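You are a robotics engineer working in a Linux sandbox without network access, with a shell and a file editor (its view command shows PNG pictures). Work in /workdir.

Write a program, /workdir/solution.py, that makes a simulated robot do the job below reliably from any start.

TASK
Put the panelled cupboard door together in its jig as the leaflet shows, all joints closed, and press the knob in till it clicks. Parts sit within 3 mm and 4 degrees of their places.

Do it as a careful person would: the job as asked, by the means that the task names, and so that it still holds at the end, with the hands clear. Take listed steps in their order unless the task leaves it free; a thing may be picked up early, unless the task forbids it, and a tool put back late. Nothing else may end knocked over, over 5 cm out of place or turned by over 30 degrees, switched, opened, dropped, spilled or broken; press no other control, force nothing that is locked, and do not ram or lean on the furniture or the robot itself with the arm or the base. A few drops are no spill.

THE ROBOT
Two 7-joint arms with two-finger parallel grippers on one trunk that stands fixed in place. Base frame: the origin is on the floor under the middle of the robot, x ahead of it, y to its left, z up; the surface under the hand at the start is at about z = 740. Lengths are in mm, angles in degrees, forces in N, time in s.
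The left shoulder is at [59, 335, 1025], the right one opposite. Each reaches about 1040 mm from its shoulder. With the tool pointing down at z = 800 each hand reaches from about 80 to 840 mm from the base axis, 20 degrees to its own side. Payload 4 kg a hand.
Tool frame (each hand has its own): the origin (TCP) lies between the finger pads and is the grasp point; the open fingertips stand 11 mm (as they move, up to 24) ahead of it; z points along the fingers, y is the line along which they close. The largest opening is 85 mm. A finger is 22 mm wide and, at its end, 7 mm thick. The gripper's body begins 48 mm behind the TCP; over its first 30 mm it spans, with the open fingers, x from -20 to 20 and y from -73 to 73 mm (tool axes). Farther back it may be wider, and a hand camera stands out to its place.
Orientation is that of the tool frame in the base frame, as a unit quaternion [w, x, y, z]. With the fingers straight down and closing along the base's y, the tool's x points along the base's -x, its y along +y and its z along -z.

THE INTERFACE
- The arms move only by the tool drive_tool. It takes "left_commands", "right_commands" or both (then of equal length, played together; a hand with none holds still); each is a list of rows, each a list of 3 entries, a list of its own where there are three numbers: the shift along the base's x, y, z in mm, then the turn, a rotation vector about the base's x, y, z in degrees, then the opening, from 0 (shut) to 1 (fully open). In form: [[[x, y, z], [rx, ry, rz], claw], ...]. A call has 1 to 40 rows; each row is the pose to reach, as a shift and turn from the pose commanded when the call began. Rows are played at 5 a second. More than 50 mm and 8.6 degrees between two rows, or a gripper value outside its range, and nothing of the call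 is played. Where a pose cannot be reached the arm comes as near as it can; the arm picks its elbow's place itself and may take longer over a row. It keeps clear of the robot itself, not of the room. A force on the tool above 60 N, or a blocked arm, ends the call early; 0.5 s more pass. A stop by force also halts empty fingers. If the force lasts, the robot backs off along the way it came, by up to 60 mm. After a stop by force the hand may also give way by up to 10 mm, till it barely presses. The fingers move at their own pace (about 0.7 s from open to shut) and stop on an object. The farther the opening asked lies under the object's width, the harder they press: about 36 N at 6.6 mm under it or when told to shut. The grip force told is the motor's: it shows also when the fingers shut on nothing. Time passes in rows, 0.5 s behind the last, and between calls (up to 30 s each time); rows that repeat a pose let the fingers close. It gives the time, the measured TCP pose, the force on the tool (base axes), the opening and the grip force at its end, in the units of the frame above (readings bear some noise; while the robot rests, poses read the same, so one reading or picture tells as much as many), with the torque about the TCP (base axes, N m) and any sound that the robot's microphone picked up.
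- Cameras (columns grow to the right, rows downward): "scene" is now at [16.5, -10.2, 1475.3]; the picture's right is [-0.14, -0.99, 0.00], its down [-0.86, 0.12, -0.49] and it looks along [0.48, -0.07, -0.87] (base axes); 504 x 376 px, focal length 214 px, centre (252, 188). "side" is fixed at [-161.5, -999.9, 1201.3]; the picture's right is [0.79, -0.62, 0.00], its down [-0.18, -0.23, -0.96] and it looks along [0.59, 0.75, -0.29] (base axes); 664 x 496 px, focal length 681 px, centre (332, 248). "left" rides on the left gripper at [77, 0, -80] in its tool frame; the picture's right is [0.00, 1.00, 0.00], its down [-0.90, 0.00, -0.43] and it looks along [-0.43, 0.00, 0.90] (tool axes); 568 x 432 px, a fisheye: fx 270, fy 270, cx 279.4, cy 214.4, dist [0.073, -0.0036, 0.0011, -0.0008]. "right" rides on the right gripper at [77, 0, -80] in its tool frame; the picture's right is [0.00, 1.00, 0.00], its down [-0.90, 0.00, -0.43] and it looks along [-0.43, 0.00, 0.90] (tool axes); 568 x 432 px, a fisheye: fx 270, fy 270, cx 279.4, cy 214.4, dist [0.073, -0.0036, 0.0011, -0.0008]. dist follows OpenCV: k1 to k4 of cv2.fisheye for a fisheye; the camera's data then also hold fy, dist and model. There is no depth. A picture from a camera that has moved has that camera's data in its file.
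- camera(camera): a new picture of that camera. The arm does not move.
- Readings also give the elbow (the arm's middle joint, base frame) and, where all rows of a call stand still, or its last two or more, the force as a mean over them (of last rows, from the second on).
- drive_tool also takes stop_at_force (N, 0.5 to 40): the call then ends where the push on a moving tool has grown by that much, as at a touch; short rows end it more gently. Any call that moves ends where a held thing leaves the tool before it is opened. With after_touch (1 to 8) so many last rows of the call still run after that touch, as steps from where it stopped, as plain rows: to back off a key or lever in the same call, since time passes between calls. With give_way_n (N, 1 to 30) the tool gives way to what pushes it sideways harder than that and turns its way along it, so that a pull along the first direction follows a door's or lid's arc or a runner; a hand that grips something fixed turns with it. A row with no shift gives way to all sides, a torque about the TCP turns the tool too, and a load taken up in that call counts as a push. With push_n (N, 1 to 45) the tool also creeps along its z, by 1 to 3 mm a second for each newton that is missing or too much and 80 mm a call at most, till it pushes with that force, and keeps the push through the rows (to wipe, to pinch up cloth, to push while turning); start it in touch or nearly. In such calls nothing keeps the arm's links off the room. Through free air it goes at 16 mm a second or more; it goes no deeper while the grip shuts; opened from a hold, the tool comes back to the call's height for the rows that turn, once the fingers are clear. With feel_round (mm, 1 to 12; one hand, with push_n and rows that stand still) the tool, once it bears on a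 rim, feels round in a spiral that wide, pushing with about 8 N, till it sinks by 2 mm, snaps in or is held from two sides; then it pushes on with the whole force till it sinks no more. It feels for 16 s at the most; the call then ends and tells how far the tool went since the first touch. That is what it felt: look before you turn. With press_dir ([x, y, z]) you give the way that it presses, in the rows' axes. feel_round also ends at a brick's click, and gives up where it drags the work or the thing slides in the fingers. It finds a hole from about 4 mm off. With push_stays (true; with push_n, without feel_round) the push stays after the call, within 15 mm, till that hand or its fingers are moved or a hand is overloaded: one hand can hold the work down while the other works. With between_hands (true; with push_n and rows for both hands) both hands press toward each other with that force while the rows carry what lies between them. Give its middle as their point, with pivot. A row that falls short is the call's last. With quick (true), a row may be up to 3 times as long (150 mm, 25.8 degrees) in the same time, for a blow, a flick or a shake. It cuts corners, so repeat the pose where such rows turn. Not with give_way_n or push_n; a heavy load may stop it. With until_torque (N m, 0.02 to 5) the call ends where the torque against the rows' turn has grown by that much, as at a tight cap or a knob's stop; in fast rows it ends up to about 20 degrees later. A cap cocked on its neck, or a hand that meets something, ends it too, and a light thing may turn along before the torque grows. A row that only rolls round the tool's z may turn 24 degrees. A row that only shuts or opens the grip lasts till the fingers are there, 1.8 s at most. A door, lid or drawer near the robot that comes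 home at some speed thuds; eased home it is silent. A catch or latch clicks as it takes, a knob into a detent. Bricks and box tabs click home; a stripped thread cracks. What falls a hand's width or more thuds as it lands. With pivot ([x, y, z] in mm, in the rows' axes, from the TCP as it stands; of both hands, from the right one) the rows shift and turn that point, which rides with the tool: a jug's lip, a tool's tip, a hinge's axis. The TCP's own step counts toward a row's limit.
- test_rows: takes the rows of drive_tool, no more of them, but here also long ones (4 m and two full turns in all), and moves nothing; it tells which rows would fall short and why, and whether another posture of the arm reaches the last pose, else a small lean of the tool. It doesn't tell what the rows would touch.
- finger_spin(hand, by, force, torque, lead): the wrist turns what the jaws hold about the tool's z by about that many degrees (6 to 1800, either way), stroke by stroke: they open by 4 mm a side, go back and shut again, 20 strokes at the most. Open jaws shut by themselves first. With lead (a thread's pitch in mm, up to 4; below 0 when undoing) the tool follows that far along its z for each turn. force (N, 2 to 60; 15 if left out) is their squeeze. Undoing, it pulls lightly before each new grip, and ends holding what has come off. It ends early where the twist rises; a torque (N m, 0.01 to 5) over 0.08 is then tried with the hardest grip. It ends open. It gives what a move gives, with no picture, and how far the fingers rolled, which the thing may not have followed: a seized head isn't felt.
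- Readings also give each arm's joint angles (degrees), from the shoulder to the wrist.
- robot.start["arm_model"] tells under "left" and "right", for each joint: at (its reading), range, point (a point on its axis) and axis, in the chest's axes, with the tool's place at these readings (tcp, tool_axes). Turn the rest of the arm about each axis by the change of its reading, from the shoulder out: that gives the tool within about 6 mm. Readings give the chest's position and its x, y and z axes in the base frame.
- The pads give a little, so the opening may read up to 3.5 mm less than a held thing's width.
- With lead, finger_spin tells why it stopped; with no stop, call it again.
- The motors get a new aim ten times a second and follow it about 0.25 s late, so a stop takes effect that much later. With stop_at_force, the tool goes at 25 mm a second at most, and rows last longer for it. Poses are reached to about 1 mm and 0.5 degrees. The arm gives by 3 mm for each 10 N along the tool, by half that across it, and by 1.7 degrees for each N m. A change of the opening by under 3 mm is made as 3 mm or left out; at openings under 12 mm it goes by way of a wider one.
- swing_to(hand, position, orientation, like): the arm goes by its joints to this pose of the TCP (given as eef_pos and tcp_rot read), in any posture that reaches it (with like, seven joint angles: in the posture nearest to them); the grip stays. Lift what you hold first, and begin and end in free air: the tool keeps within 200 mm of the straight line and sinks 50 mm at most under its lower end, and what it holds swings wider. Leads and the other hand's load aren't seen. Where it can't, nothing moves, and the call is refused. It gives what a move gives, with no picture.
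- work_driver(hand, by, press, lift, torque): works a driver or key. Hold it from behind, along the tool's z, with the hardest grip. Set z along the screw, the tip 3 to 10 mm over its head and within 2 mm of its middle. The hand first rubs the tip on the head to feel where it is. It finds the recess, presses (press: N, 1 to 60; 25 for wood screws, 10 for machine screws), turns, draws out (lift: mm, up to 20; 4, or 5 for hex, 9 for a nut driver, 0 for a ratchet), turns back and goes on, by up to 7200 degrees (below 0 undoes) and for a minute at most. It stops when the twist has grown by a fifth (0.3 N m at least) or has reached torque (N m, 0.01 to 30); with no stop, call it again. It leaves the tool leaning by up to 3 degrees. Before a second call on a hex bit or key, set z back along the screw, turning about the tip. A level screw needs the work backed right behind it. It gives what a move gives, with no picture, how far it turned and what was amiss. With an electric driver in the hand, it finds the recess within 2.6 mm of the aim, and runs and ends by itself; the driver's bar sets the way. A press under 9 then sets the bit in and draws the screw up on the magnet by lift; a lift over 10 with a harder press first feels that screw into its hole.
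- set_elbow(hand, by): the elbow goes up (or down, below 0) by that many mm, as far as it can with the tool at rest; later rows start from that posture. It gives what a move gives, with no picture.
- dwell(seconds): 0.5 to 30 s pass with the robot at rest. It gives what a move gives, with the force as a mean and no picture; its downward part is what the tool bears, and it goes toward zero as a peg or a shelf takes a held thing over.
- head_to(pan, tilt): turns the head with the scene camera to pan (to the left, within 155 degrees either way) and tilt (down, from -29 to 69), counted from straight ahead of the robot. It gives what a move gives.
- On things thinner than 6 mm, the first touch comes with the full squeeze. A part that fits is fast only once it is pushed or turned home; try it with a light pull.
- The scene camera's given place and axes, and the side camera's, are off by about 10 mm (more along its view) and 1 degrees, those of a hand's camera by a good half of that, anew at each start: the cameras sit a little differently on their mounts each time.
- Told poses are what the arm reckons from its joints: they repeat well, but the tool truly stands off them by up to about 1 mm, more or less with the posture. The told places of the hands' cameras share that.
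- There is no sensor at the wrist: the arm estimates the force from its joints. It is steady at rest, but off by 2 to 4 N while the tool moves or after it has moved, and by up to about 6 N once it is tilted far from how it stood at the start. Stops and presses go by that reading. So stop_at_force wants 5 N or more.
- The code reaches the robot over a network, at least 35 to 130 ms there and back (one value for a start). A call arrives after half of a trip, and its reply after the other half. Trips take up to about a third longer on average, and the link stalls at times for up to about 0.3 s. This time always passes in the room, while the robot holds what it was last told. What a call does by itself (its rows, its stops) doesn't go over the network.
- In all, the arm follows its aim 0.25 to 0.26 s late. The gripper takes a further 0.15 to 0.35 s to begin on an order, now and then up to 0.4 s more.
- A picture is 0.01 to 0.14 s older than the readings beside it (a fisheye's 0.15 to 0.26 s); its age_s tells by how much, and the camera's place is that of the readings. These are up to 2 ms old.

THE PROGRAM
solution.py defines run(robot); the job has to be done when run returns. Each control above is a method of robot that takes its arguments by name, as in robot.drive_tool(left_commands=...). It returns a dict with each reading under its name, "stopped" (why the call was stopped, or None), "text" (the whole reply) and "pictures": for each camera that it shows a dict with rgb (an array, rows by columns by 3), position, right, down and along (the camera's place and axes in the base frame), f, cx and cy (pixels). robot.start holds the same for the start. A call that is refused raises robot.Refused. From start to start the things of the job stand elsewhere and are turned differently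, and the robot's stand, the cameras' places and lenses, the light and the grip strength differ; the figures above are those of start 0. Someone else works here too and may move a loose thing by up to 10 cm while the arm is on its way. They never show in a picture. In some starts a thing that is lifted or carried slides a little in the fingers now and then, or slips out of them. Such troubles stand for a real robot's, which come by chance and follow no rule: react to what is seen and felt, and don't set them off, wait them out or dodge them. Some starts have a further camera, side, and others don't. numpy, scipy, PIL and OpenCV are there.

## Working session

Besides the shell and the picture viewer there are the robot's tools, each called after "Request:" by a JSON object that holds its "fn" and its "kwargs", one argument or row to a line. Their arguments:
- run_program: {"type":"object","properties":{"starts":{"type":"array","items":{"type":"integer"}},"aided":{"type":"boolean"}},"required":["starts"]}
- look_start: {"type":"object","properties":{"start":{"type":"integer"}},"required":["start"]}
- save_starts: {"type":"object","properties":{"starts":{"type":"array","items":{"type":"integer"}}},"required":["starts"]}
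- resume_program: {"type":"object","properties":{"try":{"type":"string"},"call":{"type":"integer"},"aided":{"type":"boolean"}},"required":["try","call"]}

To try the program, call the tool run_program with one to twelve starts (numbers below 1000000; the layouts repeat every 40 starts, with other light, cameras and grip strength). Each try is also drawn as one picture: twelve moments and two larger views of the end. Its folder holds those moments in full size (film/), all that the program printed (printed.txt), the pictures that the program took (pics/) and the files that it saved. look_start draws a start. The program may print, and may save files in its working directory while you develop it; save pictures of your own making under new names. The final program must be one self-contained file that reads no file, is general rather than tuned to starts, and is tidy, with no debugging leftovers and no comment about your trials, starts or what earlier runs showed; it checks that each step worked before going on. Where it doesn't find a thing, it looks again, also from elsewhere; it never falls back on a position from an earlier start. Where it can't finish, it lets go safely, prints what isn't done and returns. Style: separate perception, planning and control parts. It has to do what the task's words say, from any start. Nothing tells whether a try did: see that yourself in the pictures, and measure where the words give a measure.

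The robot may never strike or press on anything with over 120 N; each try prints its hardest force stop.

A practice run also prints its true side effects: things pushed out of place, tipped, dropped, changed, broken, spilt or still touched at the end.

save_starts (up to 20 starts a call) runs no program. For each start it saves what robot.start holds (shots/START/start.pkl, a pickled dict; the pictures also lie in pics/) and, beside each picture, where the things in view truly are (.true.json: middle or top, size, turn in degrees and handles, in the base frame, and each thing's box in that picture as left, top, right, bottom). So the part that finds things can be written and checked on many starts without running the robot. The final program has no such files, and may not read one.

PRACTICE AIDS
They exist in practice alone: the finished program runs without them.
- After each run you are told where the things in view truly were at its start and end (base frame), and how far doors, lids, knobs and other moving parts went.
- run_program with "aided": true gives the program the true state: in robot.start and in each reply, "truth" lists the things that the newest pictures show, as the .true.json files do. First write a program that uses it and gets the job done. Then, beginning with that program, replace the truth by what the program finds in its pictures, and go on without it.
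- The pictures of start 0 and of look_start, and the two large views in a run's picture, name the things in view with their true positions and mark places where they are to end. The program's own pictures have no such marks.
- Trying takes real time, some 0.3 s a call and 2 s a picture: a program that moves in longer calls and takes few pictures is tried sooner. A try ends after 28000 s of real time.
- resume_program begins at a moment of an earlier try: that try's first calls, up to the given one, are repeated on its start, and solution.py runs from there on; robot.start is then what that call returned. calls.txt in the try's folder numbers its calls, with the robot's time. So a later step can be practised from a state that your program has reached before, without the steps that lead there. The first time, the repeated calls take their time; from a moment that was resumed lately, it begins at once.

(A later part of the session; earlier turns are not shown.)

```bash
cd /workdir && ls && cp -r src src_v7 && wc -l src/* && cat dev/build.py dev/ed.py dev/drops.py
```

```text
dev
pics
runs
shots
solution.py
src
src_v1
src_v2
src_v3
src_v4
src_v5
src_v6
start0
   355 src/p1_geometry.py
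   715 src/p2_perception.py
   856 src/p3_planning.py
   335 src/p4_control.py
   685 src/p5_job.py
  2946 total
"""build.py [final] [extra.py ...] [resume=RUN:CALL]"""
import glob,sys,pickle
src=''.join(open(f).read() for f in sorted(glob.glob('/workdir/src/p[1-5]*.py')))
if 'final' not in sys.argv:
    extra=''.join(open(a).read() for a in sys.argv[1:] if a.endswith('.py'))
    snap=None
    for a in sys.argv[1:]:
        if a.startswith('resume='):
            run,call=a[7:].split(':'); start,snaps=pickle.load(open(f'/workdir/runs/{run}/snaps.pkl','rb')); snap=(start,snaps[int(call)],int(call))
    src+='\n_SNAP = %r\n_HOOKS = %r\n'%(snap,open('/workdir/dev/snap.py').read()+open('/workdir/dev/hooks.py').read()+extra)+open('/workdir/dev/tail.py').read()
open('/workdir/solution.py','w').write(src)
compile(src,'solution.py','exec'); print(len(src.split('\n')),'lines')
def sub(f,a,b,n=1):
    f={'g':'p1_geometry','p':'p2_perception','n':'p3_planning','c':'p4_control','j':'p5_job'}[f]; f=f'/workdir/src/{f}.py'
    s=open(f).read(); assert s.count(a)>=1,(f,a); open(f,'w').write(s.replace(a,b) if n==0 else s.replace(a,b,n))
def cut(f,a,b,new):
    f={'g':'p1_geometry','p':'p2_perception','n':'p3_planning','c':'p4_control','j':'p5_job'}[f]; f=f'/workdir/src/{f}.py'
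    s=open(f).read(); i=s.index(a); j=s.index(b,i) if b else len(s); open(f,'w').write(s[:i]+new+s[j:])
_DR={'n':{}, 'rng':None}
_ODDS={'panel':0.6,'knob':0.45,'stile':0.2,'rail':0.15}
def _drop(pick,st,me,part,ways):
    h=me.rig.hands[pick.side]
    if _DR['rng'] is None: _DR['rng']=np.random.default_rng(int(abs(sum(_REC[0].first['right_eef_pos'])*1000+_REC[0].first['left_eef_pos'][0]*77)))
    rng=_DR['rng']; fam=part.family
    if _DR['n'].get(fam,0)>=1 or rng.random()>_ODDS[fam]: return
    _DR['n'][fam]=_DR['n'].get(fam,0)+1
    to=unit((me.scene.jig.position-(120,0,0)-h.T[:3,3])*(1,1,0)); fixed=Boxes(me.scene.obstacles(part)+h.other.bodies())
    for _ in range(8):
        v=turn(Z,rng.uniform(-70,70))[:3,:3]@to*rng.choice([0,20,50,110])+Z*rng.uniform(0,55)
        path=[shift(Z*v[2])@h.aim,shift(v)@h.aim]
        if clearance(along_path([h.aim]+path,8,5),h.boxes(),fixed).min()>6 and np.isfinite(strain(h.side,path)).all():
            h.go(path[0]); h.go(path[1]); break
    dlog('DROP',part.kind,part.position,v)
    h.load=None; h.claw=min(1.0,(h.gap+7)/85); h.play([h.aim]*4); h.claw=0.0; h.play([h.aim]*6); h.load=part
    me.rig.check_loads()
_wrap(Porter,'take',after=_drop)
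```

```bash
cd /workdir && cat src/p5_job.py | head -c 29000
```

```text
# =============================================================================
# The job
# =============================================================================

FAMILIES = ("stile", "rail", "panel", "knob")


class Scout:
    """Looks round with the hand cameras and keeps the scene true to the bench."""

    HEIGHTS = {"stile": 60, "rail": 60, "panel": 130}  # how high a fallen part may stand

    def __init__(self, rig, scene, pilot):
        self.rig, self.scene, self.pilot = rig, scene, pilot
        self.lost, self.searched, self.fixtures, self.recent = [], [], [], []
        self.up_to_date = False

    def tour(self, poses_of):
        views = []
        for hand in sorted(self.rig.hands.values(), key=lambda hand: -distance(hand.T, home(hand.side))[0]):
            if hand.free:
                self.pilot.park(hand.other)
                self.pilot.set_gap(hand, FULL_GAP)
                views += [hand.look() for T in poses_of(hand.side) if self.pilot.try_travel(hand, T)]
        return views

    def get_bearings(self):
        """Find the jig, calibrate the cameras on it, then find the furniture."""
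        scene, lenses = self.scene, [hand.lens for hand in self.rig.hands.values()]
        scene.unseen = [obstacle("unseen", shift(Z * BENCH), (200, 1200), span(900), (0, 150))]
        views = []
        for move in (0 * X, 70 * X, -70 * X):
            views += self.tour(lambda side: [shift(move) @ T for T in survey_poses(side)])
            for lens in lenses:
                balance(lens, [view for view in views if view.lens is lens])
            jig = find_jig(views)
            if jig:
                scene.unseen = [obstacle("unseen", jig.T, (-400, 400), span(900), (0, 50)),
                                obstacle("unseen", jig.T, (-60, 400), (-400, -180), (0, 135))]
                close = self.tour(lambda side: calibration_poses(side, jig))
                if calibrate(close + nearest_views(views, jig, [], 4), jig, lenses) > 0.7:
                    scene.jig, self.recent = jig, views + close
                    return find_furniture(self.recent, scene)
        raise Trouble("the jig was not found")

    def lacking(self, family):
        """How many parts of a family are neither in the door nor known on the bench."""
        known = self.scene.loose + list(self.scene.door.values())
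        return sum(slot.kind.endswith(family) for slot in SLOTS.values()) - sum(b.kind.endswith(family) for b in known)

    def lose(self, part):
        if part in self.scene.loose:
            self.scene.loose.remove(part)
            self.lost.insert(0, part)
        self.keep_high()

    def keep_high(self):
        """While a part is lacking, the hands keep as high over the whole bench as it may stand."""
        heights = [height for family, height in self.HEIGHTS.items() if self.lacking(family)]
        self.scene.unseen = [obstacle("unseen", self.scene.jig.T, (-BRINK, 400), span(900), (0, max(heights)))] if heights else []

    def take_stock(self):
        """Find every loose part, with more and more views while any is lacking."""
        scene = self.scene
        views, self.recent, self.searched = self.recent or self.tour(survey_poses), [], []
        for part in [part for part in scene.loose if not self.still_there(views, part)]:
            self.lose(part)
        self.find_parts(views)
        self.find_in_slots()
        self.find_strays(views)
        for x, y, azimuth in ((130, -290, -50), (120, 0, 0), (60, 330, 30), (-170, -300, -30), (-150, 0, 0), (-150, 380, 30)):
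            if any(self.lacking(family) for family in FAMILIES):
                for turned_by in (-45, 45):
                    views += self.pilot.view_of(apply(scene.jig.T, (x, y, 10)), bearing(azimuth + turned_by, 62), 270)
                self.find_parts(views)
        self.find_strays(views)
        self.lost = [part for part in self.lost if self.lacking(part.family)]
        self.fixtures = self.fixtures or scene.clutter
        tallest = max([body.shape.boxes[0, 1, 2] for body in scene.unseen] + [0])
        scene.unseen = [obstacle("unseen", body.T, *np.transpose(body.shape.boxes[0])[:2], (0, tallest))
                        for body in self.newcomers() if tallest]
        self.identify(views)
        self.up_to_date = True

    def still_there(self, views, part):
        twin, others = part.at(part.T), self.scene.things(part)
        locate(views, twin, others, looseness(part), reach=0)
        return presence(views, twin, others) > PRESENT[part.family] and distance(twin.T, part.T)[0] < 4

    def find_parts(self, views):
        scene = self.scene
        for place in racked_panels(scene.rack)[::-1] if scene.rack else []:
            if self.lacking("panel") and all(np.linalg.norm(body.position - place.position) > 45 for body in scene.loose):
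                panel = find_racked(views, place, scene.things())
                scene.loose += [panel] if panel else []
        tall = [body for body in scene.things() if body.kind in ("panel", "shelf") or body in scene.door.values()]
        level = Slice(views, BENCH + 16, tall)
        wood = level.oak * unexplained(scene, 3)
        for family in ("stile", "rail"):
            if self.lacking(family):
                scene.loose += find_bars(views, wood, family, self.lacking(family), scene.things())
        scene.clutter = find_clutter(level, scene)
        self.keep_high()
        for place in knob_places(level, unexplained(scene, 3))[:3]:
            if self.lacking("knob") and self.unsearched("blot", place, 20):
                close = [view for azimuth in (-50, 50) for view in self.pilot.view_of(place, bearing(azimuth, 58), 165)]
                knob = likeliest(close or views, knob_guesses(place), scene.things())
                scene.loose += [knob] if knob else []
        scene.clutter = find_clutter(level, scene)

    def find_in_slots(self):
        """A part that was lost right before its slot may have stayed in it."""
        scene = self.scene
        for part, slot in itertools.product(self.lost, SLOTS.values()):
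            goal = scene.jig.T @ slot.T
            move = goal[:3, 3] - part.position
            guess = part.at(shift(slot.way * (move @ slot.way)) @ part.T)
            if part.kind == slot.kind and slot.name not in scene.door and self.lacking(part.family) and engaged(guess, slot, scene.jig):
                near = [view for azimuth in (-55, 55) for view in self.pilot.view_of(guess.position, bearing(azimuth, 30), 230)]
                locate(near, guess, scene.things(), np.r_[1 + 3 * np.abs(slot.way), 1, 1, 1])
                scene.loose += [guess] * (presence(near, guess, scene.things()) > PRESENT[part.family])

    def newcomers(self):
        """The clutter that was not there at first; before that is known, all of it."""
        return [body for body in self.scene.clutter if all(outside(body.position + Z, old) > 0 for old in self.fixtures)]

    def unsearched(self, what, place, apart):
        """Tells, once only, that this place has not been searched for this."""
        new = all(what != other or np.linalg.norm((place - there)[:2]) > apart for other, there in self.searched)
        self.searched += [(what, place)] * new
        return new

    def find_strays(self, views):
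        """Look closely for lacking parts where they were last known, and wherever something new lies."""
        scene = self.scene
        for family in FAMILIES:
            for body in [part for part in self.lost if part.family == family] + self.newcomers()[:4]:
                place = np.r_[body.position[:2], BENCH + 25]
                if self.lacking(family) and self.unsearched(family, place, 50):
                    for azimuth, elevation in ((0, 45), (-75, 42), (-150, 70), (150, 70), (75, 42)):
                        views += self.pilot.view_of(place, bearing(azimuth, elevation), 170 + SHAPES[family].radius / 2)
                    part = find_stray(views, family, place, scene.things(), self.fixtures)
                    if part:
                        scene.loose.append(part)
                        scene.clutter = find_clutter(Slice(views, BENCH + 16, scene.things()), scene)
                        self.keep_high()

    def identify(self, views):
        """Look at the edges of unknown stiles and rails till their grooves tell what they are."""
        scene = self.scene
        bars = [body for body in scene.loose if body.kind in ("stile", "rail")]
        signs = {bar: {side: groove_sign(views, bar, side, scene.things()) for side in (1, -1)} for bar in bars}
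        edges = sorted(itertools.product(bars, (1, -1)), key=lambda edge: self.awkwardness(*edge))
        for bar, side in edges + edges:
            self.name_bars(views, signs)
            normal = side * bar.T[:3, 1]
            if bar.kind in ("stile", "rail") and not signs[bar][side] and normal[2] > -0.5:
                points = edge_face(bar, side, (-5, 0, 5))[::3].reshape(-1, 3) + 0.5 * normal
                near = self.pilot.view_of(points, normal + 0.7 * Z, 185, cone=48)
                if near:
                    self.check_place(bar, near)
                    views = near + views
                    locate(views, bar, scene.things(), looseness(bar), reach=0)
                    signs[bar][side] = groove_sign(views, bar, side, scene.things())
        self.name_bars(views, signs)

    @staticmethod
    def awkwardness(bar, side):
        normal = side * bar.T[:3, 1]
        return np.linalg.norm((bar.position + 200 * normal - (350, 0, 0))[:2]) - 400 * normal[2]

    def name_bars(self, views, signs):
        """Give each bar whose edges are known well enough its kind, with its y toward its groove."""
        scene = self.scene
        for bar, sign in list(signs.items()) * 2:
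            if bar.kind == "rail" and (sum(sign.values()) == 2 or not self.lacking("end rail")):
                kind = "middle rail"
            elif bar.kind == "rail" and sign[1] != sign[-1] and (-1 in sign.values() or not self.lacking("middle rail")):
                kind = "end rail"
            elif bar.kind == "stile" and sign[1] != sign[-1]:
                kind = "plain stile"
            else:
                continue
            T = bar.T @ turn(Z, 180 * (sign[1] < sign[-1]))
            if bar.kind == "stile":
                ways = [(hole_sign(views, bar.at(T @ way), scene.things(bar)), T @ way) for way in HALF_TURNS[::2]]
                seen, drilled = max(ways, key=lambda way: way[0])
                if self.lacking("drilled stile") and (seen > 0 or not self.lacking("plain stile")):
                    kind, T = "drilled stile", drilled
                elif not self.lacking("plain stile"):
                    continue
            bar.kind, bar.shape, bar.T = kind, SHAPES[kind], T

    def check_place(self, part, views, leeway=8.0):
        """See that a loose part lies where it is thought to, and mend its pose where one view can."""
        before, racked = part.T, looseness(part) is RACKED
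        match = locate(views, part, self.scene.things(), looseness(part), reach=0 if racked else 16)
        found = match > (0.3 if racked else 0.5 if part.kind == "panel" else SURE) and distance(before, part.T)[0] < leeway
        if not found or part.kind == "panel" and looseness(part) is not FLAT:
            part.T = before
        if not found:
            raise Astray(part, f"the {part.kind} is not where it should be")

    def measure_load(self, hand, views, roughly=True):
        """Fit the held part, and the door with it, to the views; the part may have slid between the pads."""
        part, things = hand.load, self.scene.things()
        spread = np.array((4, 0.6, 4, 0.4, 3, 0.4) if roughly else (0.7, 0.5, 0.7, 0.3, 0.5, 0.3))
        sliding = np.array((1, 0.1, 1, 0.1, 1, 0.1))
        if part.kind == "knob":
            spread, sliding = spread + (0, 0, 0, 2, 5 if roughly else 2, 2), 1.0
        elif hand.grip.width == FIELD_WIDTH:
            spread, sliding = spread + (0, 0, 0, 1, 0, 0), np.array((1, 0.1, 0.3, 1, 1, 0.1))
        free, others = Free(part, spread, hand.T), door_play(self.scene)
        if roughly:
            refit(views, free, others, things, sliding)
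        else:
            fit(views, [free] + others, things)
        register(views, free, others, things)
        if free.match < 0.35:
            part.T = hand.T @ hand.held
            raise Trouble(f"the {part.kind} cannot be made out in the hand")
        hand.held = inv(hand.T) @ part.T

    def looks_home(self, views, part, slot):
        """Whether the views show the part at its seat."""
        others = door_play(self.scene)
        part.T = goal = self.scene.jig.T @ slot.T
        spread = np.array((0.6, 0.6, 0.6, 0.3, 0.4, 0.4))
        free = Free(part, spread + 3 * np.r_[np.abs(slot.way), 0, 0, 0])
        refit(views, free, others, self.scene.things())
        shortfall = ((apply(goal, part.shape.skin) - apply(part.T, part.shape.skin)) @ slot.way).max()
        part.T = goal
        return free.match > (0.6 if part.kind.endswith(("stile", "rail")) else 0.42) and shortfall < 1.8


class Porter:
    """Takes parts up, passes them from hand to hand and lays them down."""

    def __init__(self, rig, scene, pilot, scout):
        self.rig, self.scene, self.pilot, self.scout = rig, scene, pilot, scout

    def reach_for(self, part, ways):
        """Bring a hand over the part for the first of these (pick, tool pose to carry it to) that it gets to."""
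        earlier = len(part.setbacks)
        for (pick, later), setbacks in [(way, setbacks_at(part, way[0].side, way[0].tool(part))) for way in ways]:
            hand, tool = self.rig.hands[pick.side], pick.tool(part)
            if setbacks_at(part, hand.side, tool) == setbacks and len(part.setbacks) < earlier + 4:
                part.setbacks.append((hand.side, tool))
                above = pick.above(part)
                self.pilot.set_gap(hand, pick.opening)
                if self.pilot.reach(hand, within_reach(hand.side, shift(30 * Z) @ above), [above, tool], later):
                    return pick
        raise Trouble(f"no hand gets to the {part.kind}")

    def take(self, part, ways):
        """Grip a part in one of these ways and lift it; gives the pick."""
        pick = self.reach_for(part, ways)
        hand = self.rig.hands[pick.side]
        self.scout.check_place(part, [hand.look()])
        tool, lift, above = pick.tool(part), pick.lift(part), pick.above(part)
        hand.go(above)
        arrived = hand.ease_to(tool)
        if arrived and pick.grip.width == FIELD_WIDTH:
            hand.feel(hand.aim @ shift(12 * Z), 6)
        if not (arrived and hand.shut(pick.grip.width)):
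            hand.open(pick.opening)
            hand.go(above)
            raise Trouble(f"the fingers did not get hold of the {part.kind}")
        lying, part.T = part.T, part.T @ pick.stance
        hand.carry(part, pick.grip)
        if hand.feel(shift(0.35 * lift) @ hand.aim, 12) or hand.T[2, 3] < tool[2, 3] + 0.2 * lift[2]:
            hand.let_go()
            part.T = lying
            raise Trouble(f"the {part.kind} is stuck")
        hand.go(above)
        part.setbacks = []
        return pick

    def lay_down(self, hand, goal):
        part, tool = hand.load, hand.tool_for(goal)
        self.pilot.travel(hand, shift(30 * Z) @ tool, [tool])
        for _ in range(2):
            if not hand.feel(shift(-Z) @ tool, 6) or distance(hand.T, tool)[0] < 6:
                break
        hand.let_go()
        part.T = goal
        self.scout.check_place(part, [hand.look()], 18)

    def shove(self, part):
        """Push a part that cannot be gripped to where it has more room; tells whether there was a way."""
        ways = shoves(part, self.scene)
        if ways:
            hand, tool, way, from_above = self.pilot.approach(ways, 1.0, lambda T: T @ shift(-Z * RETREAT))
            part.setbacks.append((hand.side, tool))
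            self.scout.check_place(part, [hand.look()])
            if hand.ease_to(tool, 8):
                if from_above:
                    hand.feel(shift(-8 * Z) @ tool, 6)
                    hand.go_by(-2 * Z)
                hand.ease_to(shift(way * (SHOVE + 3)) @ hand.aim, 12 if from_above else 7)
                hand.go_by(7 * Z if from_above else -3 * way)
            hand.back_off()
            self.scout.up_to_date = False
        return bool(ways)

    def free_hands(self):
        """Lay down whatever the hands hold, and open them."""
        for hand in self.rig.hands.values():
            if hand.load:
                holding = [Pick(hand.side, Grip(inv(hand.held), hand.grip.width, 0), np.eye(4), 0, 0)]
                for _, _, goal in shifts_for(hand.load, holding, self.scene, lambda moved: 0.0)[:3]:
                    with suppress(Trouble):
                        self.lay_down(hand, goal)
                    if not hand.load:
                        break
            if hand.load:
                hand.feel(shift(Z * (BENCH - hand.T[2, 3])) @ hand.aim, 8)
                hand.let_go()
            if not hand.free:
                hand.open(hand.gap + 20)

    def hand_over(self, giver, plan):
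        taker, part = giver.other, plan.part
        self.pilot.travel(giver, giver.tool_for(plan.meeting))
        self.scout.measure_load(giver, [giver.look()])
        self.pilot.set_gap(taker, plan.grip.width + 22)
        tool = part.T @ plan.grip.T
        self.pilot.travel(taker, tool @ shift(-Z * RETREAT), [tool])
        self.scout.measure_load(giver, [giver.look(), taker.look()])
        tool = part.T @ plan.grip.T
        taker.go(tool @ shift(-Z * 40))
        if not taker.ease_to(tool) or not taker.shut(plan.grip.width):
            taker.open(plan.grip.width + 22)
            taker.go(tool @ shift(-Z * RETREAT))
            raise Trouble(f"the {part.kind} could not be passed over")
        taker.carry(part, plan.grip)
        giver.open(giver.grip.width + 22)
        giver.back_off()
        return taker


class Fitter:
    """Puts the part that a hand holds into its slot."""

    NUDGES = ((0, 0), (0, 0), (1, 0), (-1, 0), (0, 1), (0, -1), (0, 0))

    def __init__(self, hand, plan, scene, pilot, scout):
        self.hand, self.helper, self.slot, self.plan = hand, hand.other, plan.slot, plan
        self.scene, self.pilot, self.scout = scene, pilot, scout

    def aim(self, short, nudge=(0, 0)):
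        """The tool pose that holds the part so far short of its seat, and a little to one side."""
        goal = seat(self.slot, self.scene.jig, self.scene.door) @ self.plan.symmetry
        aside = np.insert(np.array(nudge, float), np.abs(self.slot.way).argmax(), 0)
        return self.hand.tool_for(shift(aside - self.slot.way * short) @ goal)

    def short_of_seat(self):
        return (self.aim(0)[:3, 3] - self.hand.T[:3, 3]) @ self.slot.way

    def joint(self):
        """Points about the place where the part enters its joint; of a stile, about the end nearer the other hand."""
        slot = self.slot
        points = apply(shift(-slot.way * slot.travel) @ self.scene.jig.T @ slot.T, SHAPES[slot.kind].skin)
        front = points[points @ slot.way > (points @ slot.way).max() - 1]
        if slot.kind.endswith("stile"):
            front = front[self.helper.side * (front[:, 1] - self.scene.jig.position[1]) > 60] + 14 * Z
        return front[::len(front) // 12 + 1] - 2 * slot.way - 11 * X * (slot.kind != "knob")

    def watch_from(self, azimuth, elevation, away=165, cone=35):
        """A view of the joint by the other hand, which keeps out of this one's way."""
        ahead = [self.hand.gripper(T) for T in (self.aim(0), self.aim(0) @ shift(-Z * RETREAT))]
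        return self.pilot.view_of(self.joint(), bearing(azimuth * self.helper.side, elevation), away, [self.helper], cone, ahead)

    def watch(self):
        return self.watch_from(28, 28, 185) if self.slot.kind.endswith("stile") else self.watch_from(55, 28)

    def bring(self):
        """Hold the part a little before its joint, and see how it lies in the fingers."""
        hand, travel = self.hand, self.slot.travel
        further = [self.aim(travel), self.aim(0)]
        if not self.pilot.reach(hand, within_reach(hand.side, self.aim(travel + 24)), further):
            self.pilot.travel(hand, self.aim(travel + HOVER + 6), further)
        self.scout.measure_load(hand, [hand.look()] + self.watch())

    def line_up(self, roughly=False):
        """Correct the part's place just before its joint by what both cameras show; gives their last views."""
        for _ in range(3):
            self.hand.go(self.aim(self.slot.travel + HOVER))
            views = [self.hand.look(), self.helper.look()]
            self.scout.measure_load(self.hand, views, roughly)
            length, angle = distance(self.hand.T, self.aim(self.slot.travel + HOVER))
            if length < 1.8 and angle < 0.9:
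                break
            roughly = False
        return views

    def slide_in(self, nudge):
        """Lower the part by feel; tells whether it has gone home."""
        self.hand.go(self.aim(self.slot.travel + 3, nudge), within=0.5)
        self.hand.feel(self.aim(-6, nudge), 8)
        if self.short_of_seat() < self.slot.travel - 8:
            self.hand.feel(self.aim(-9, nudge), 18)
        return self.short_of_seat() < 2.0

    def insert(self):
        """Put the part in; where it lands on a rim, draw it back, look again and try a little to the side."""
        for number, nudge in enumerate(self.NUDGES):
            self.line_up(roughly=number > 0)
            if self.slide_in(nudge):
                return
            self.hand.go_by(self.slot.way * (self.short_of_seat() - self.slot.travel - HOVER))
        raise Trouble(f"the {self.slot.name} does not go in")

    def fit_part(self):
        """Bring the part, put it in and let go."""
        self.bring()
        self.insert()
        self.hand.let_go()


class KnobFitter(Fitter):
    """Puts the knob's pin into its hole and presses it home, while the other hand holds the stile against it."""

    SPAN = THICKNESS + 16

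    def watch(self):
        return self.watch_from(75, 12)

    def brace(self):
        """Take hold of the top stile beside the hole; gives the helper's pose there."""
        helper, stile = self.helper, self.scene.door["top stile"]
        ways = braces(stile, helper.side, self.aim(-2), Boxes(self.scene.obstacles(stile)))
        for _ in range(3):
            _, tool = self.pilot.approach(ways, self.SPAN, lambda T: T @ shift(-Z * RETREAT))
            if helper.ease_to(tool) and helper.shut(THICKNESS):
                return tool
            self.unbrace(tool)
            ways = [way for way in ways if distance(way[2], tool)[0] > 25]
        raise Trouble("the top stile cannot be held")

    def unbrace(self, tool):
        self.helper.open(self.SPAN)
        self.helper.go(tool @ shift(-Z * RETREAT))

    def probe(self, nudge):
        """Push the pin on lightly, step by step; tells whether it has found the hole."""
        hand, helper, way, travel = self.hand, self.helper, self.slot.way, self.slot.travel
        hand.go(self.aim(travel + 3, nudge), within=0.3)
        self.pilot.rig.rest()
        stand, force = helper.T, helper.force
        for depth in np.arange(2.0, 16, 2.0):
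            stopped = hand.play([self.aim(travel - depth, nudge)] * 3)
            if self.short_of_seat() + step_between(stand, helper.T)[0] @ way < travel - 6:
                return True
            if stopped or (helper.force - force) @ way > 6.5:
                break
        return False

    def has_entered(self):
        """Whether the cameras show the pin well in its hole."""
        views = [self.hand.look(), self.helper.look()]
        with suppress(Trouble):
            self.scout.measure_load(self.hand, views)
            length, angle = distance(self.hand.T, self.aim(0))
            return length < self.slot.travel - 5 and angle < 6
        return False

    def insert(self):
        """A pin that misses the hole turns the knob in the fingers, so each new try begins with a new look."""
        hand, way = self.hand, self.slot.way
        for number, nudge in enumerate(self.NUDGES):
            if number:
                self.bring()
            views = self.line_up()
            self.scout.measure_load(hand, views + self.watch_from(60, 68, 150, 25), roughly=False)
            tool, before = self.brace(), hand.aim
            entered = self.probe(nudge) and (hand.press_till_click(way, self.short_of_seat() + 6) or self.has_entered())
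            if not entered:
                hand.go(before)
            self.unbrace(tool)
            if entered:
                return
        raise Trouble("the knob does not go in")


class Closer:
    """Closes the joints: sees that a part is home in its slot, and presses it there where it is not."""

    def __init__(self, rig, scene, pilot, scout):
        self.rig, self.scene, self.pilot, self.scout = rig, scene, pilot, scout

    def close(self, part, slot, views):
        """Count the part to the door once it is home."""
        if slot.kind == "knob":
            part.T = seat(slot, self.scene.jig, self.scene.door)
            if not self.rig.clicks or not (views and self.scout.looks_home(views, part, slot)):
                self.clamp()
        elif not (views and self.scout.looks_home(views, part, slot)):
            self.push(part, slot)
        self.scene.loose.remove(part)
        self.scene.door[slot.name] = part

    def inspect(self):
        """Look the finished door over from both sides; a top stile that has risen is pressed down again."""
        corners = [(apply(self.scene.jig.T, (-10, 110 * side, 160)), bearing(30 * side, 25)) for side in (LEFT, RIGHT)]
        views = [view for point, toward in corners for view in self.pilot.view_of(point, toward, 200)]
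        stile = self.scene.door.pop("top stile")
        self.scene.loose.append(stile)
        self.close(stile, SLOTS["top stile"], views)

    def push(self, part, slot):
        """Press on the part with the fingertips, which also feel how high it stands."""
        scene, rise = self.scene, (slot.travel + 12) * Z
        part.T = scene.jig.T @ slot.T
        fixed, heights = Boxes(scene.obstacles(part)), []
        for point in press_points(slot, scene.jig):
            hand, tool = self.pilot.approach(pokes(point, scene.jig, rise[2], fixed), 1.0, lambda T: shift(rise) @ T)
            for force in (10, 20):
                hand.feel(shift(-9 * Z) @ tool, force)
            heights.append(hand.T[2, 3] - tool[2, 3])
            hand.go(shift(rise) @ tool)
        if not -4 < min(heights[-2:]) <= max(heights[-2:]) < 2.5:
            raise Trouble(f"the {slot.name} does not sit in its place")

    def clamp(self):
        """Squeeze the knob home against the back of its stile, so that the door bears no load."""
        ways, gap = clamps(self.scene.door["top stile"], Boxes(self.scene.obstacles())), CLAMP_WIDTH + 18
        hand, tool = self.pilot.approach(ways, gap, lambda T: T @ shift(-Z * RETREAT))
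        home = False
        if hand.ease_to(tool):
            for _ in range(3):
                clicks = self.rig.clicks
                spanned = hand.shut(CLAMP_WIDTH)
                home = spanned and (self.rig.clicks > clicks or hand.gap < CLAMP_WIDTH + 0.7)
                hand.open(gap)
                if home or not spanned:
                    break
        hand.go(tool @ shift(-Z * RETREAT))
        if not home:
            raise Trouble("the knob has not clicked home")


class Joiner:
    """Puts the door together, stage by stage."""

    ATTEMPTS = 7
    EASY, HARD = 5.0, 12.0

    def __init__(self, robot):
        self.rig, self.scene = Rig(robot), Scene()
        self.pilot = Pilot(self.rig, self.scene)
        self.scout = Scout(self.rig, self.scene, self.pilot)
        self.porter = Porter(self.rig, self.scene, self.pilot, self.scout)
        self.closer = Closer(self.rig, self.scene, self.pilot, self.scout)
        self.shifted, self.shoved = [], []

    def work(self):
        self.scout.get_bearings()
        for stage in STAGES:
            failures = 0
            while self.open_slots(stage):
                try:
                    if not self.scout.up_to_date:
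                        self.porter.free_hands()
                        self.scout.take_stock()
                    self.advance(stage)
                except Trouble as trouble:
                    failures += 0.5 if isinstance(trouble, Astray) else 1
                    if failures >= self.ATTEMPTS:
                        raise
                    print(f"Looking again, since {trouble}.")
                    self.scout.up_to_date = False
                    if isinstance(trouble, Astray):
                        self.scout.lose(trouble.part)
        self.closer.inspect()

    def open_slots(self, names=tuple(SLOTS)):
        return [SLOTS[name] for name
```

```bash
cd /workdir && tail -n +590 src/p5_job.py; grep -n "def register" -A32 src/p2_perception.py; grep -n "def refit" -A30 src/p2_perception.py; cat /tmp/ml2.py
```

```text
        return plans_for(part if T is None else part.at(T), slot, self.scene.jig.T @ slot.T, fixed, passing)

    def advance(self, stage):
        """Do the next thing that this stage needs: seat a part, or first lay one somewhere handier."""
        scene, slots = self.scene, self.open_slots(stage)
        pairs = [(part, slot) for slot in slots for part in scene.loose if part.kind == slot.kind]
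        for part, slot in pairs:
            if engaged(part, slot, scene.jig):
                return self.closer.close(part, slot, [])
        if stage is STAGES[1] and self.fetch_from_behind():
            return
        plans = {pair: self.plans(*pair) for pair in pairs}
        costs = {pair: min([plan.cost for plan in plans[pair]] + [self.HARD]) for pair in pairs}
        chosen = best_pairs(costs)
        for part, slot in chosen:
            if costs[part, slot] < self.EASY + 2 * self.shifted.count(part):
                return self.install(plans[part, slot])
            if part.kind != "panel" and self.lay_elsewhere(part, [slot], costs[part, slot] - 1.5):
                return
        for part, slot in chosen:
            options = self.plans(part, slot, passing=True)
            if options:
                return self.install(options)
        needed = [part for part in scene.loose if slots[0].kind.endswith(part.family)]
        neighbours = [other for other in scene.loose for part in needed
                      if other not in needed and clearance(part.T, part_boxes(part), Boxes([other]))[0] < 22]
        if not (any(self.lay_elsewhere(part, []) for part in needed + neighbours) or any(map(self.shove, needed))):
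            raise Trouble(f"no {slots[0].kind} can be {'taken' if needed else 'found'}")

    def fetch_from_behind(self):
        """Move a part that the growing door would shut in; tells whether one was moved."""
        for part in self.scene.loose:
            slots = [slot for slot in self.open_slots() if slot.kind.endswith(part.kind)]
            if part.kind != "panel" and part not in self.shifted and slots:
                door = self.built_before(SLOTS["right panel"] if part.kind.endswith("rail") else slots[0])
                options = picks(part, Boxes(self.scene.obstacles(part) + door))
                behind = part.kind == "knob" and part.position[0] > self.scene.jig.position[0] - 90
                if (behind or not options or options[0].cost > 3) and self.lay_elsewhere(part, slots):
                    return True
                if (behind or not options) and self.shove(part):
                    return True
        return False

    def shove(self, part):
        """Push a part aside, unless that has been tried often enough; tells whether it was pushed."""
        if self.shoved.count(part.family) >= 5:
            return False
        self.shoved.append(part.family)
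        return self.porter.shove(part)

    def lay_elsewhere(self, part, slots, bound=np.inf):
        """Lay a part where one of the slots costs less than the bound; tells whether a way was found."""
        def onward(T):
            fitting = [slot for slot in slots if slot.kind == part.kind]
            return min([plan.cost for slot in fitting for plan in self.plans(part, slot, T)[:1]] + [self.HARD])

        options = picks(part, Boxes(self.scene.obstacles(part))) if self.shifted.count(part) < 3 else []
        ways = shifts_for(part, options, self.scene, onward, bound) if options else []
        if not ways:
            return False
        self.shifted.append(part)
        pick = self.porter.take(part, [(pick, goal @ pick.grip.T) for _, pick, goal in ways])
        self.porter.lay_down(self.rig.hands[pick.side], next(goal for _, p, goal in ways if p is pick))
        self.scout.identify([])
        return True

    def install(self, plans):
        pick = self.porter.take(plans[0].part, [(plan.pick, plan.delivery(self.scene.jig)) for plan in plans])
        plan = next(plan for plan in plans if plan.pick is pick)
        hand = self.rig.hands[pick.side]
        if plan.meeting is not None:
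            hand = self.porter.hand_over(hand, plan)
        fitter = KnobFitter if plan.slot.kind == "knob" else Fitter
        fitter(hand, plan, self.scene, self.pilot, self.scout).fit_part()
        self.closer.close(plan.part, plan.slot, [hand.look(), hand.other.look()])

    def leave(self):
        try:
            self.porter.free_hands()
        finally:
            for hand in self.rig.hands.values():
                self.pilot.park(hand)


def run(robot):
    joiner = Joiner(robot)
    try:
        joiner.work()
    except Trouble as trouble:
        print(f"Giving up, since {trouble}.")
    try:
        joiner.leave()
    except Trouble as trouble:
        print(f"The hands could not be cleared, since {trouble}.")
    undone = [slot.name for slot in joiner.open_slots()]
    print("Not done: " + ", ".join(undone) + "." if undone else "The door is together and its knob is in.")
297:def register(views, free, others, scene):
298-    """A fit may have taken a neighbouring edge: fit anew from camera places found by search, and keep the better."""
299-    def agreement():
300-        return free.match + sum(f.match * f.count for f in others) / max(sum(f.count for f in others), 1)
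301-
302-    frees = [free] + others
303-    before, offsets, values = agreement(), [view.offset for view in views], [f.value for f in frees]
304-    for view in views:
305-        search_camera(view, [body for f in others for body in f.bodies], scene, 1.5 * ARM_SPREAD, 7)
306-    search(views, free, scene, 7, np.minimum(1, (0.8, 0.8, 0.8, 0.3, 0.3, 0.3) / free.spread))
307-    fit(views, frees, scene, windows=(1.5, 1.0))
308-    if agreement() < before + 0.03:
309-        for view, offset in zip(views, offsets):
310-            view.offset = offset
311-        for f, value in zip(frees, values):
312-            f.set(value)
313-        fit(views, frees, scene, windows=(1.0,))
314-
315-
316-# ---- Finding things on the bench ---------------------------------------------
317-
318-CELL = 2.0
319-MAP_X, MAP_Y = np.arange(230, 1010, CELL), np.arange(-680, 640, CELL)
320-
321-
322-def level_points(height):
323-    xs, ys = np.meshgrid(MAP_X, MAP_Y, indexing="ij")
324-    return np.stack([xs, ys, np.full(xs.shape, float(height))], -1)
325-
326-
327-def level_colours(view, height, bodies=()):
328-    """The picture laid on a level plane, and where it shows that plane."""
329-    points = level_points(height)
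286:def refit(views, free, others, scene, scale=1.0):
287-    """Fit a body from where it is thought to be, then after a wide search, which has to prove clearly better."""
288-    fit(views, [free] + others, scene)
289-    proof, value = free.proof, free.value
290-    search(views, free, scene, 24, scale)
291-    fit(views, [free] + others, scene)
292-    if free.proof < proof + 0.04:
293-        free.set(value)
294-        fit(views, [free] + others, scene, windows=(1.5, 1.0))
295-
296-
297-def register(views, free, others, scene):
298-    """A fit may have taken a neighbouring edge: fit anew from camera places found by search, and keep the better."""
299-    def agreement():
300-        return free.match + sum(f.match * f.count for f in others) / max(sum(f.count for f in others), 1)
301-
302-    frees = [free] + others
303-    before, offsets, values = agreement(), [view.offset for view in views], [f.value for f in frees]
304-    for view in views:
305-        search_camera(view, [body for f in others for body in f.bodies], scene, 1.5 * ARM_SPREAD, 7)
306-    search(views, free, scene, 7, np.minimum(1, (0.8, 0.8, 0.8, 0.3, 0.3, 0.3) / free.spread))
307-    fit(views, frees, scene, windows=(1.5, 1.0))
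308-    if agreement() < before + 0.03:
309-        for view, offset in zip(views, offsets):
310-            view.offset = offset
311-        for f, value in zip(frees, values):
312-            f.set(value)
313-        fit(views, frees, scene, windows=(1.0,))
314-
315-
316-# ---- Finding things on the bench ---------------------------------------------
import sys,os,re; os.environ['OMP_NUM_THREADS']='1'; os.environ['OPENBLAS_NUM_THREADS']='1'; sys.path.insert(0,'/workdir/dev')
from replay import *
src=open('/workdir/src/p2_perception.py').read(); reg=src[src.index('def register('):src.index('# ---- Finding things on the bench')]
patch=reg+'''
_LAST=[None]
_fit0=fit
def fit(views,frees,scene,*a,**k):
    _LAST[0]=(views,frees,scene); return _fit0(views,frees,scene,*a,**k)
def _alt(me,*a):
    views,frees,scene=_LAST[0]; st=[v.offset.copy() for v in views],[f.value.copy() for f in frees]
    part=frees[0].bodies[0]; T0=part.T.copy(); g0=seat(me.slot,me.scene.jig,me.scene.door)
    sc=lambda: np.round((frees[0].match,sum(f.match*f.count for f in frees[1:])/sum(f.count for f in frees[1:])),2)
    s0=sc(); register(views,frees[0],frees[1:],scene); s1=sc(); g1=seat(me.slot,me.scene.jig,me.scene.door)
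    tip=(PIN_TIP,0,0) if part.kind=='knob' else (0,0,0)
    d=apply(part.T,tip)-apply(T0,tip)-(apply(g1,tip)-apply(g0,tip))
    if part.kind=='knob' or np.abs(d).max()>0.35: print(RUN,me.slot.name,s0,s1,d.round(1),step_between(T0,part.T)[1].round(1),flush=True)
    for v,o in zip(views,st[0]): v.offset=o
    for f,x in zip(frees,st[1]): f.set(x)
_wrap(Fitter,'slide_in',before=_alt); _wrap(KnobFitter,'brace',before=_alt)
'''
for run in sys.argv[1:]:
    try: replay(run,patch='RUN=%r\n'%run[4:]+patch)
    except RuntimeError as e: print(run,e)
```

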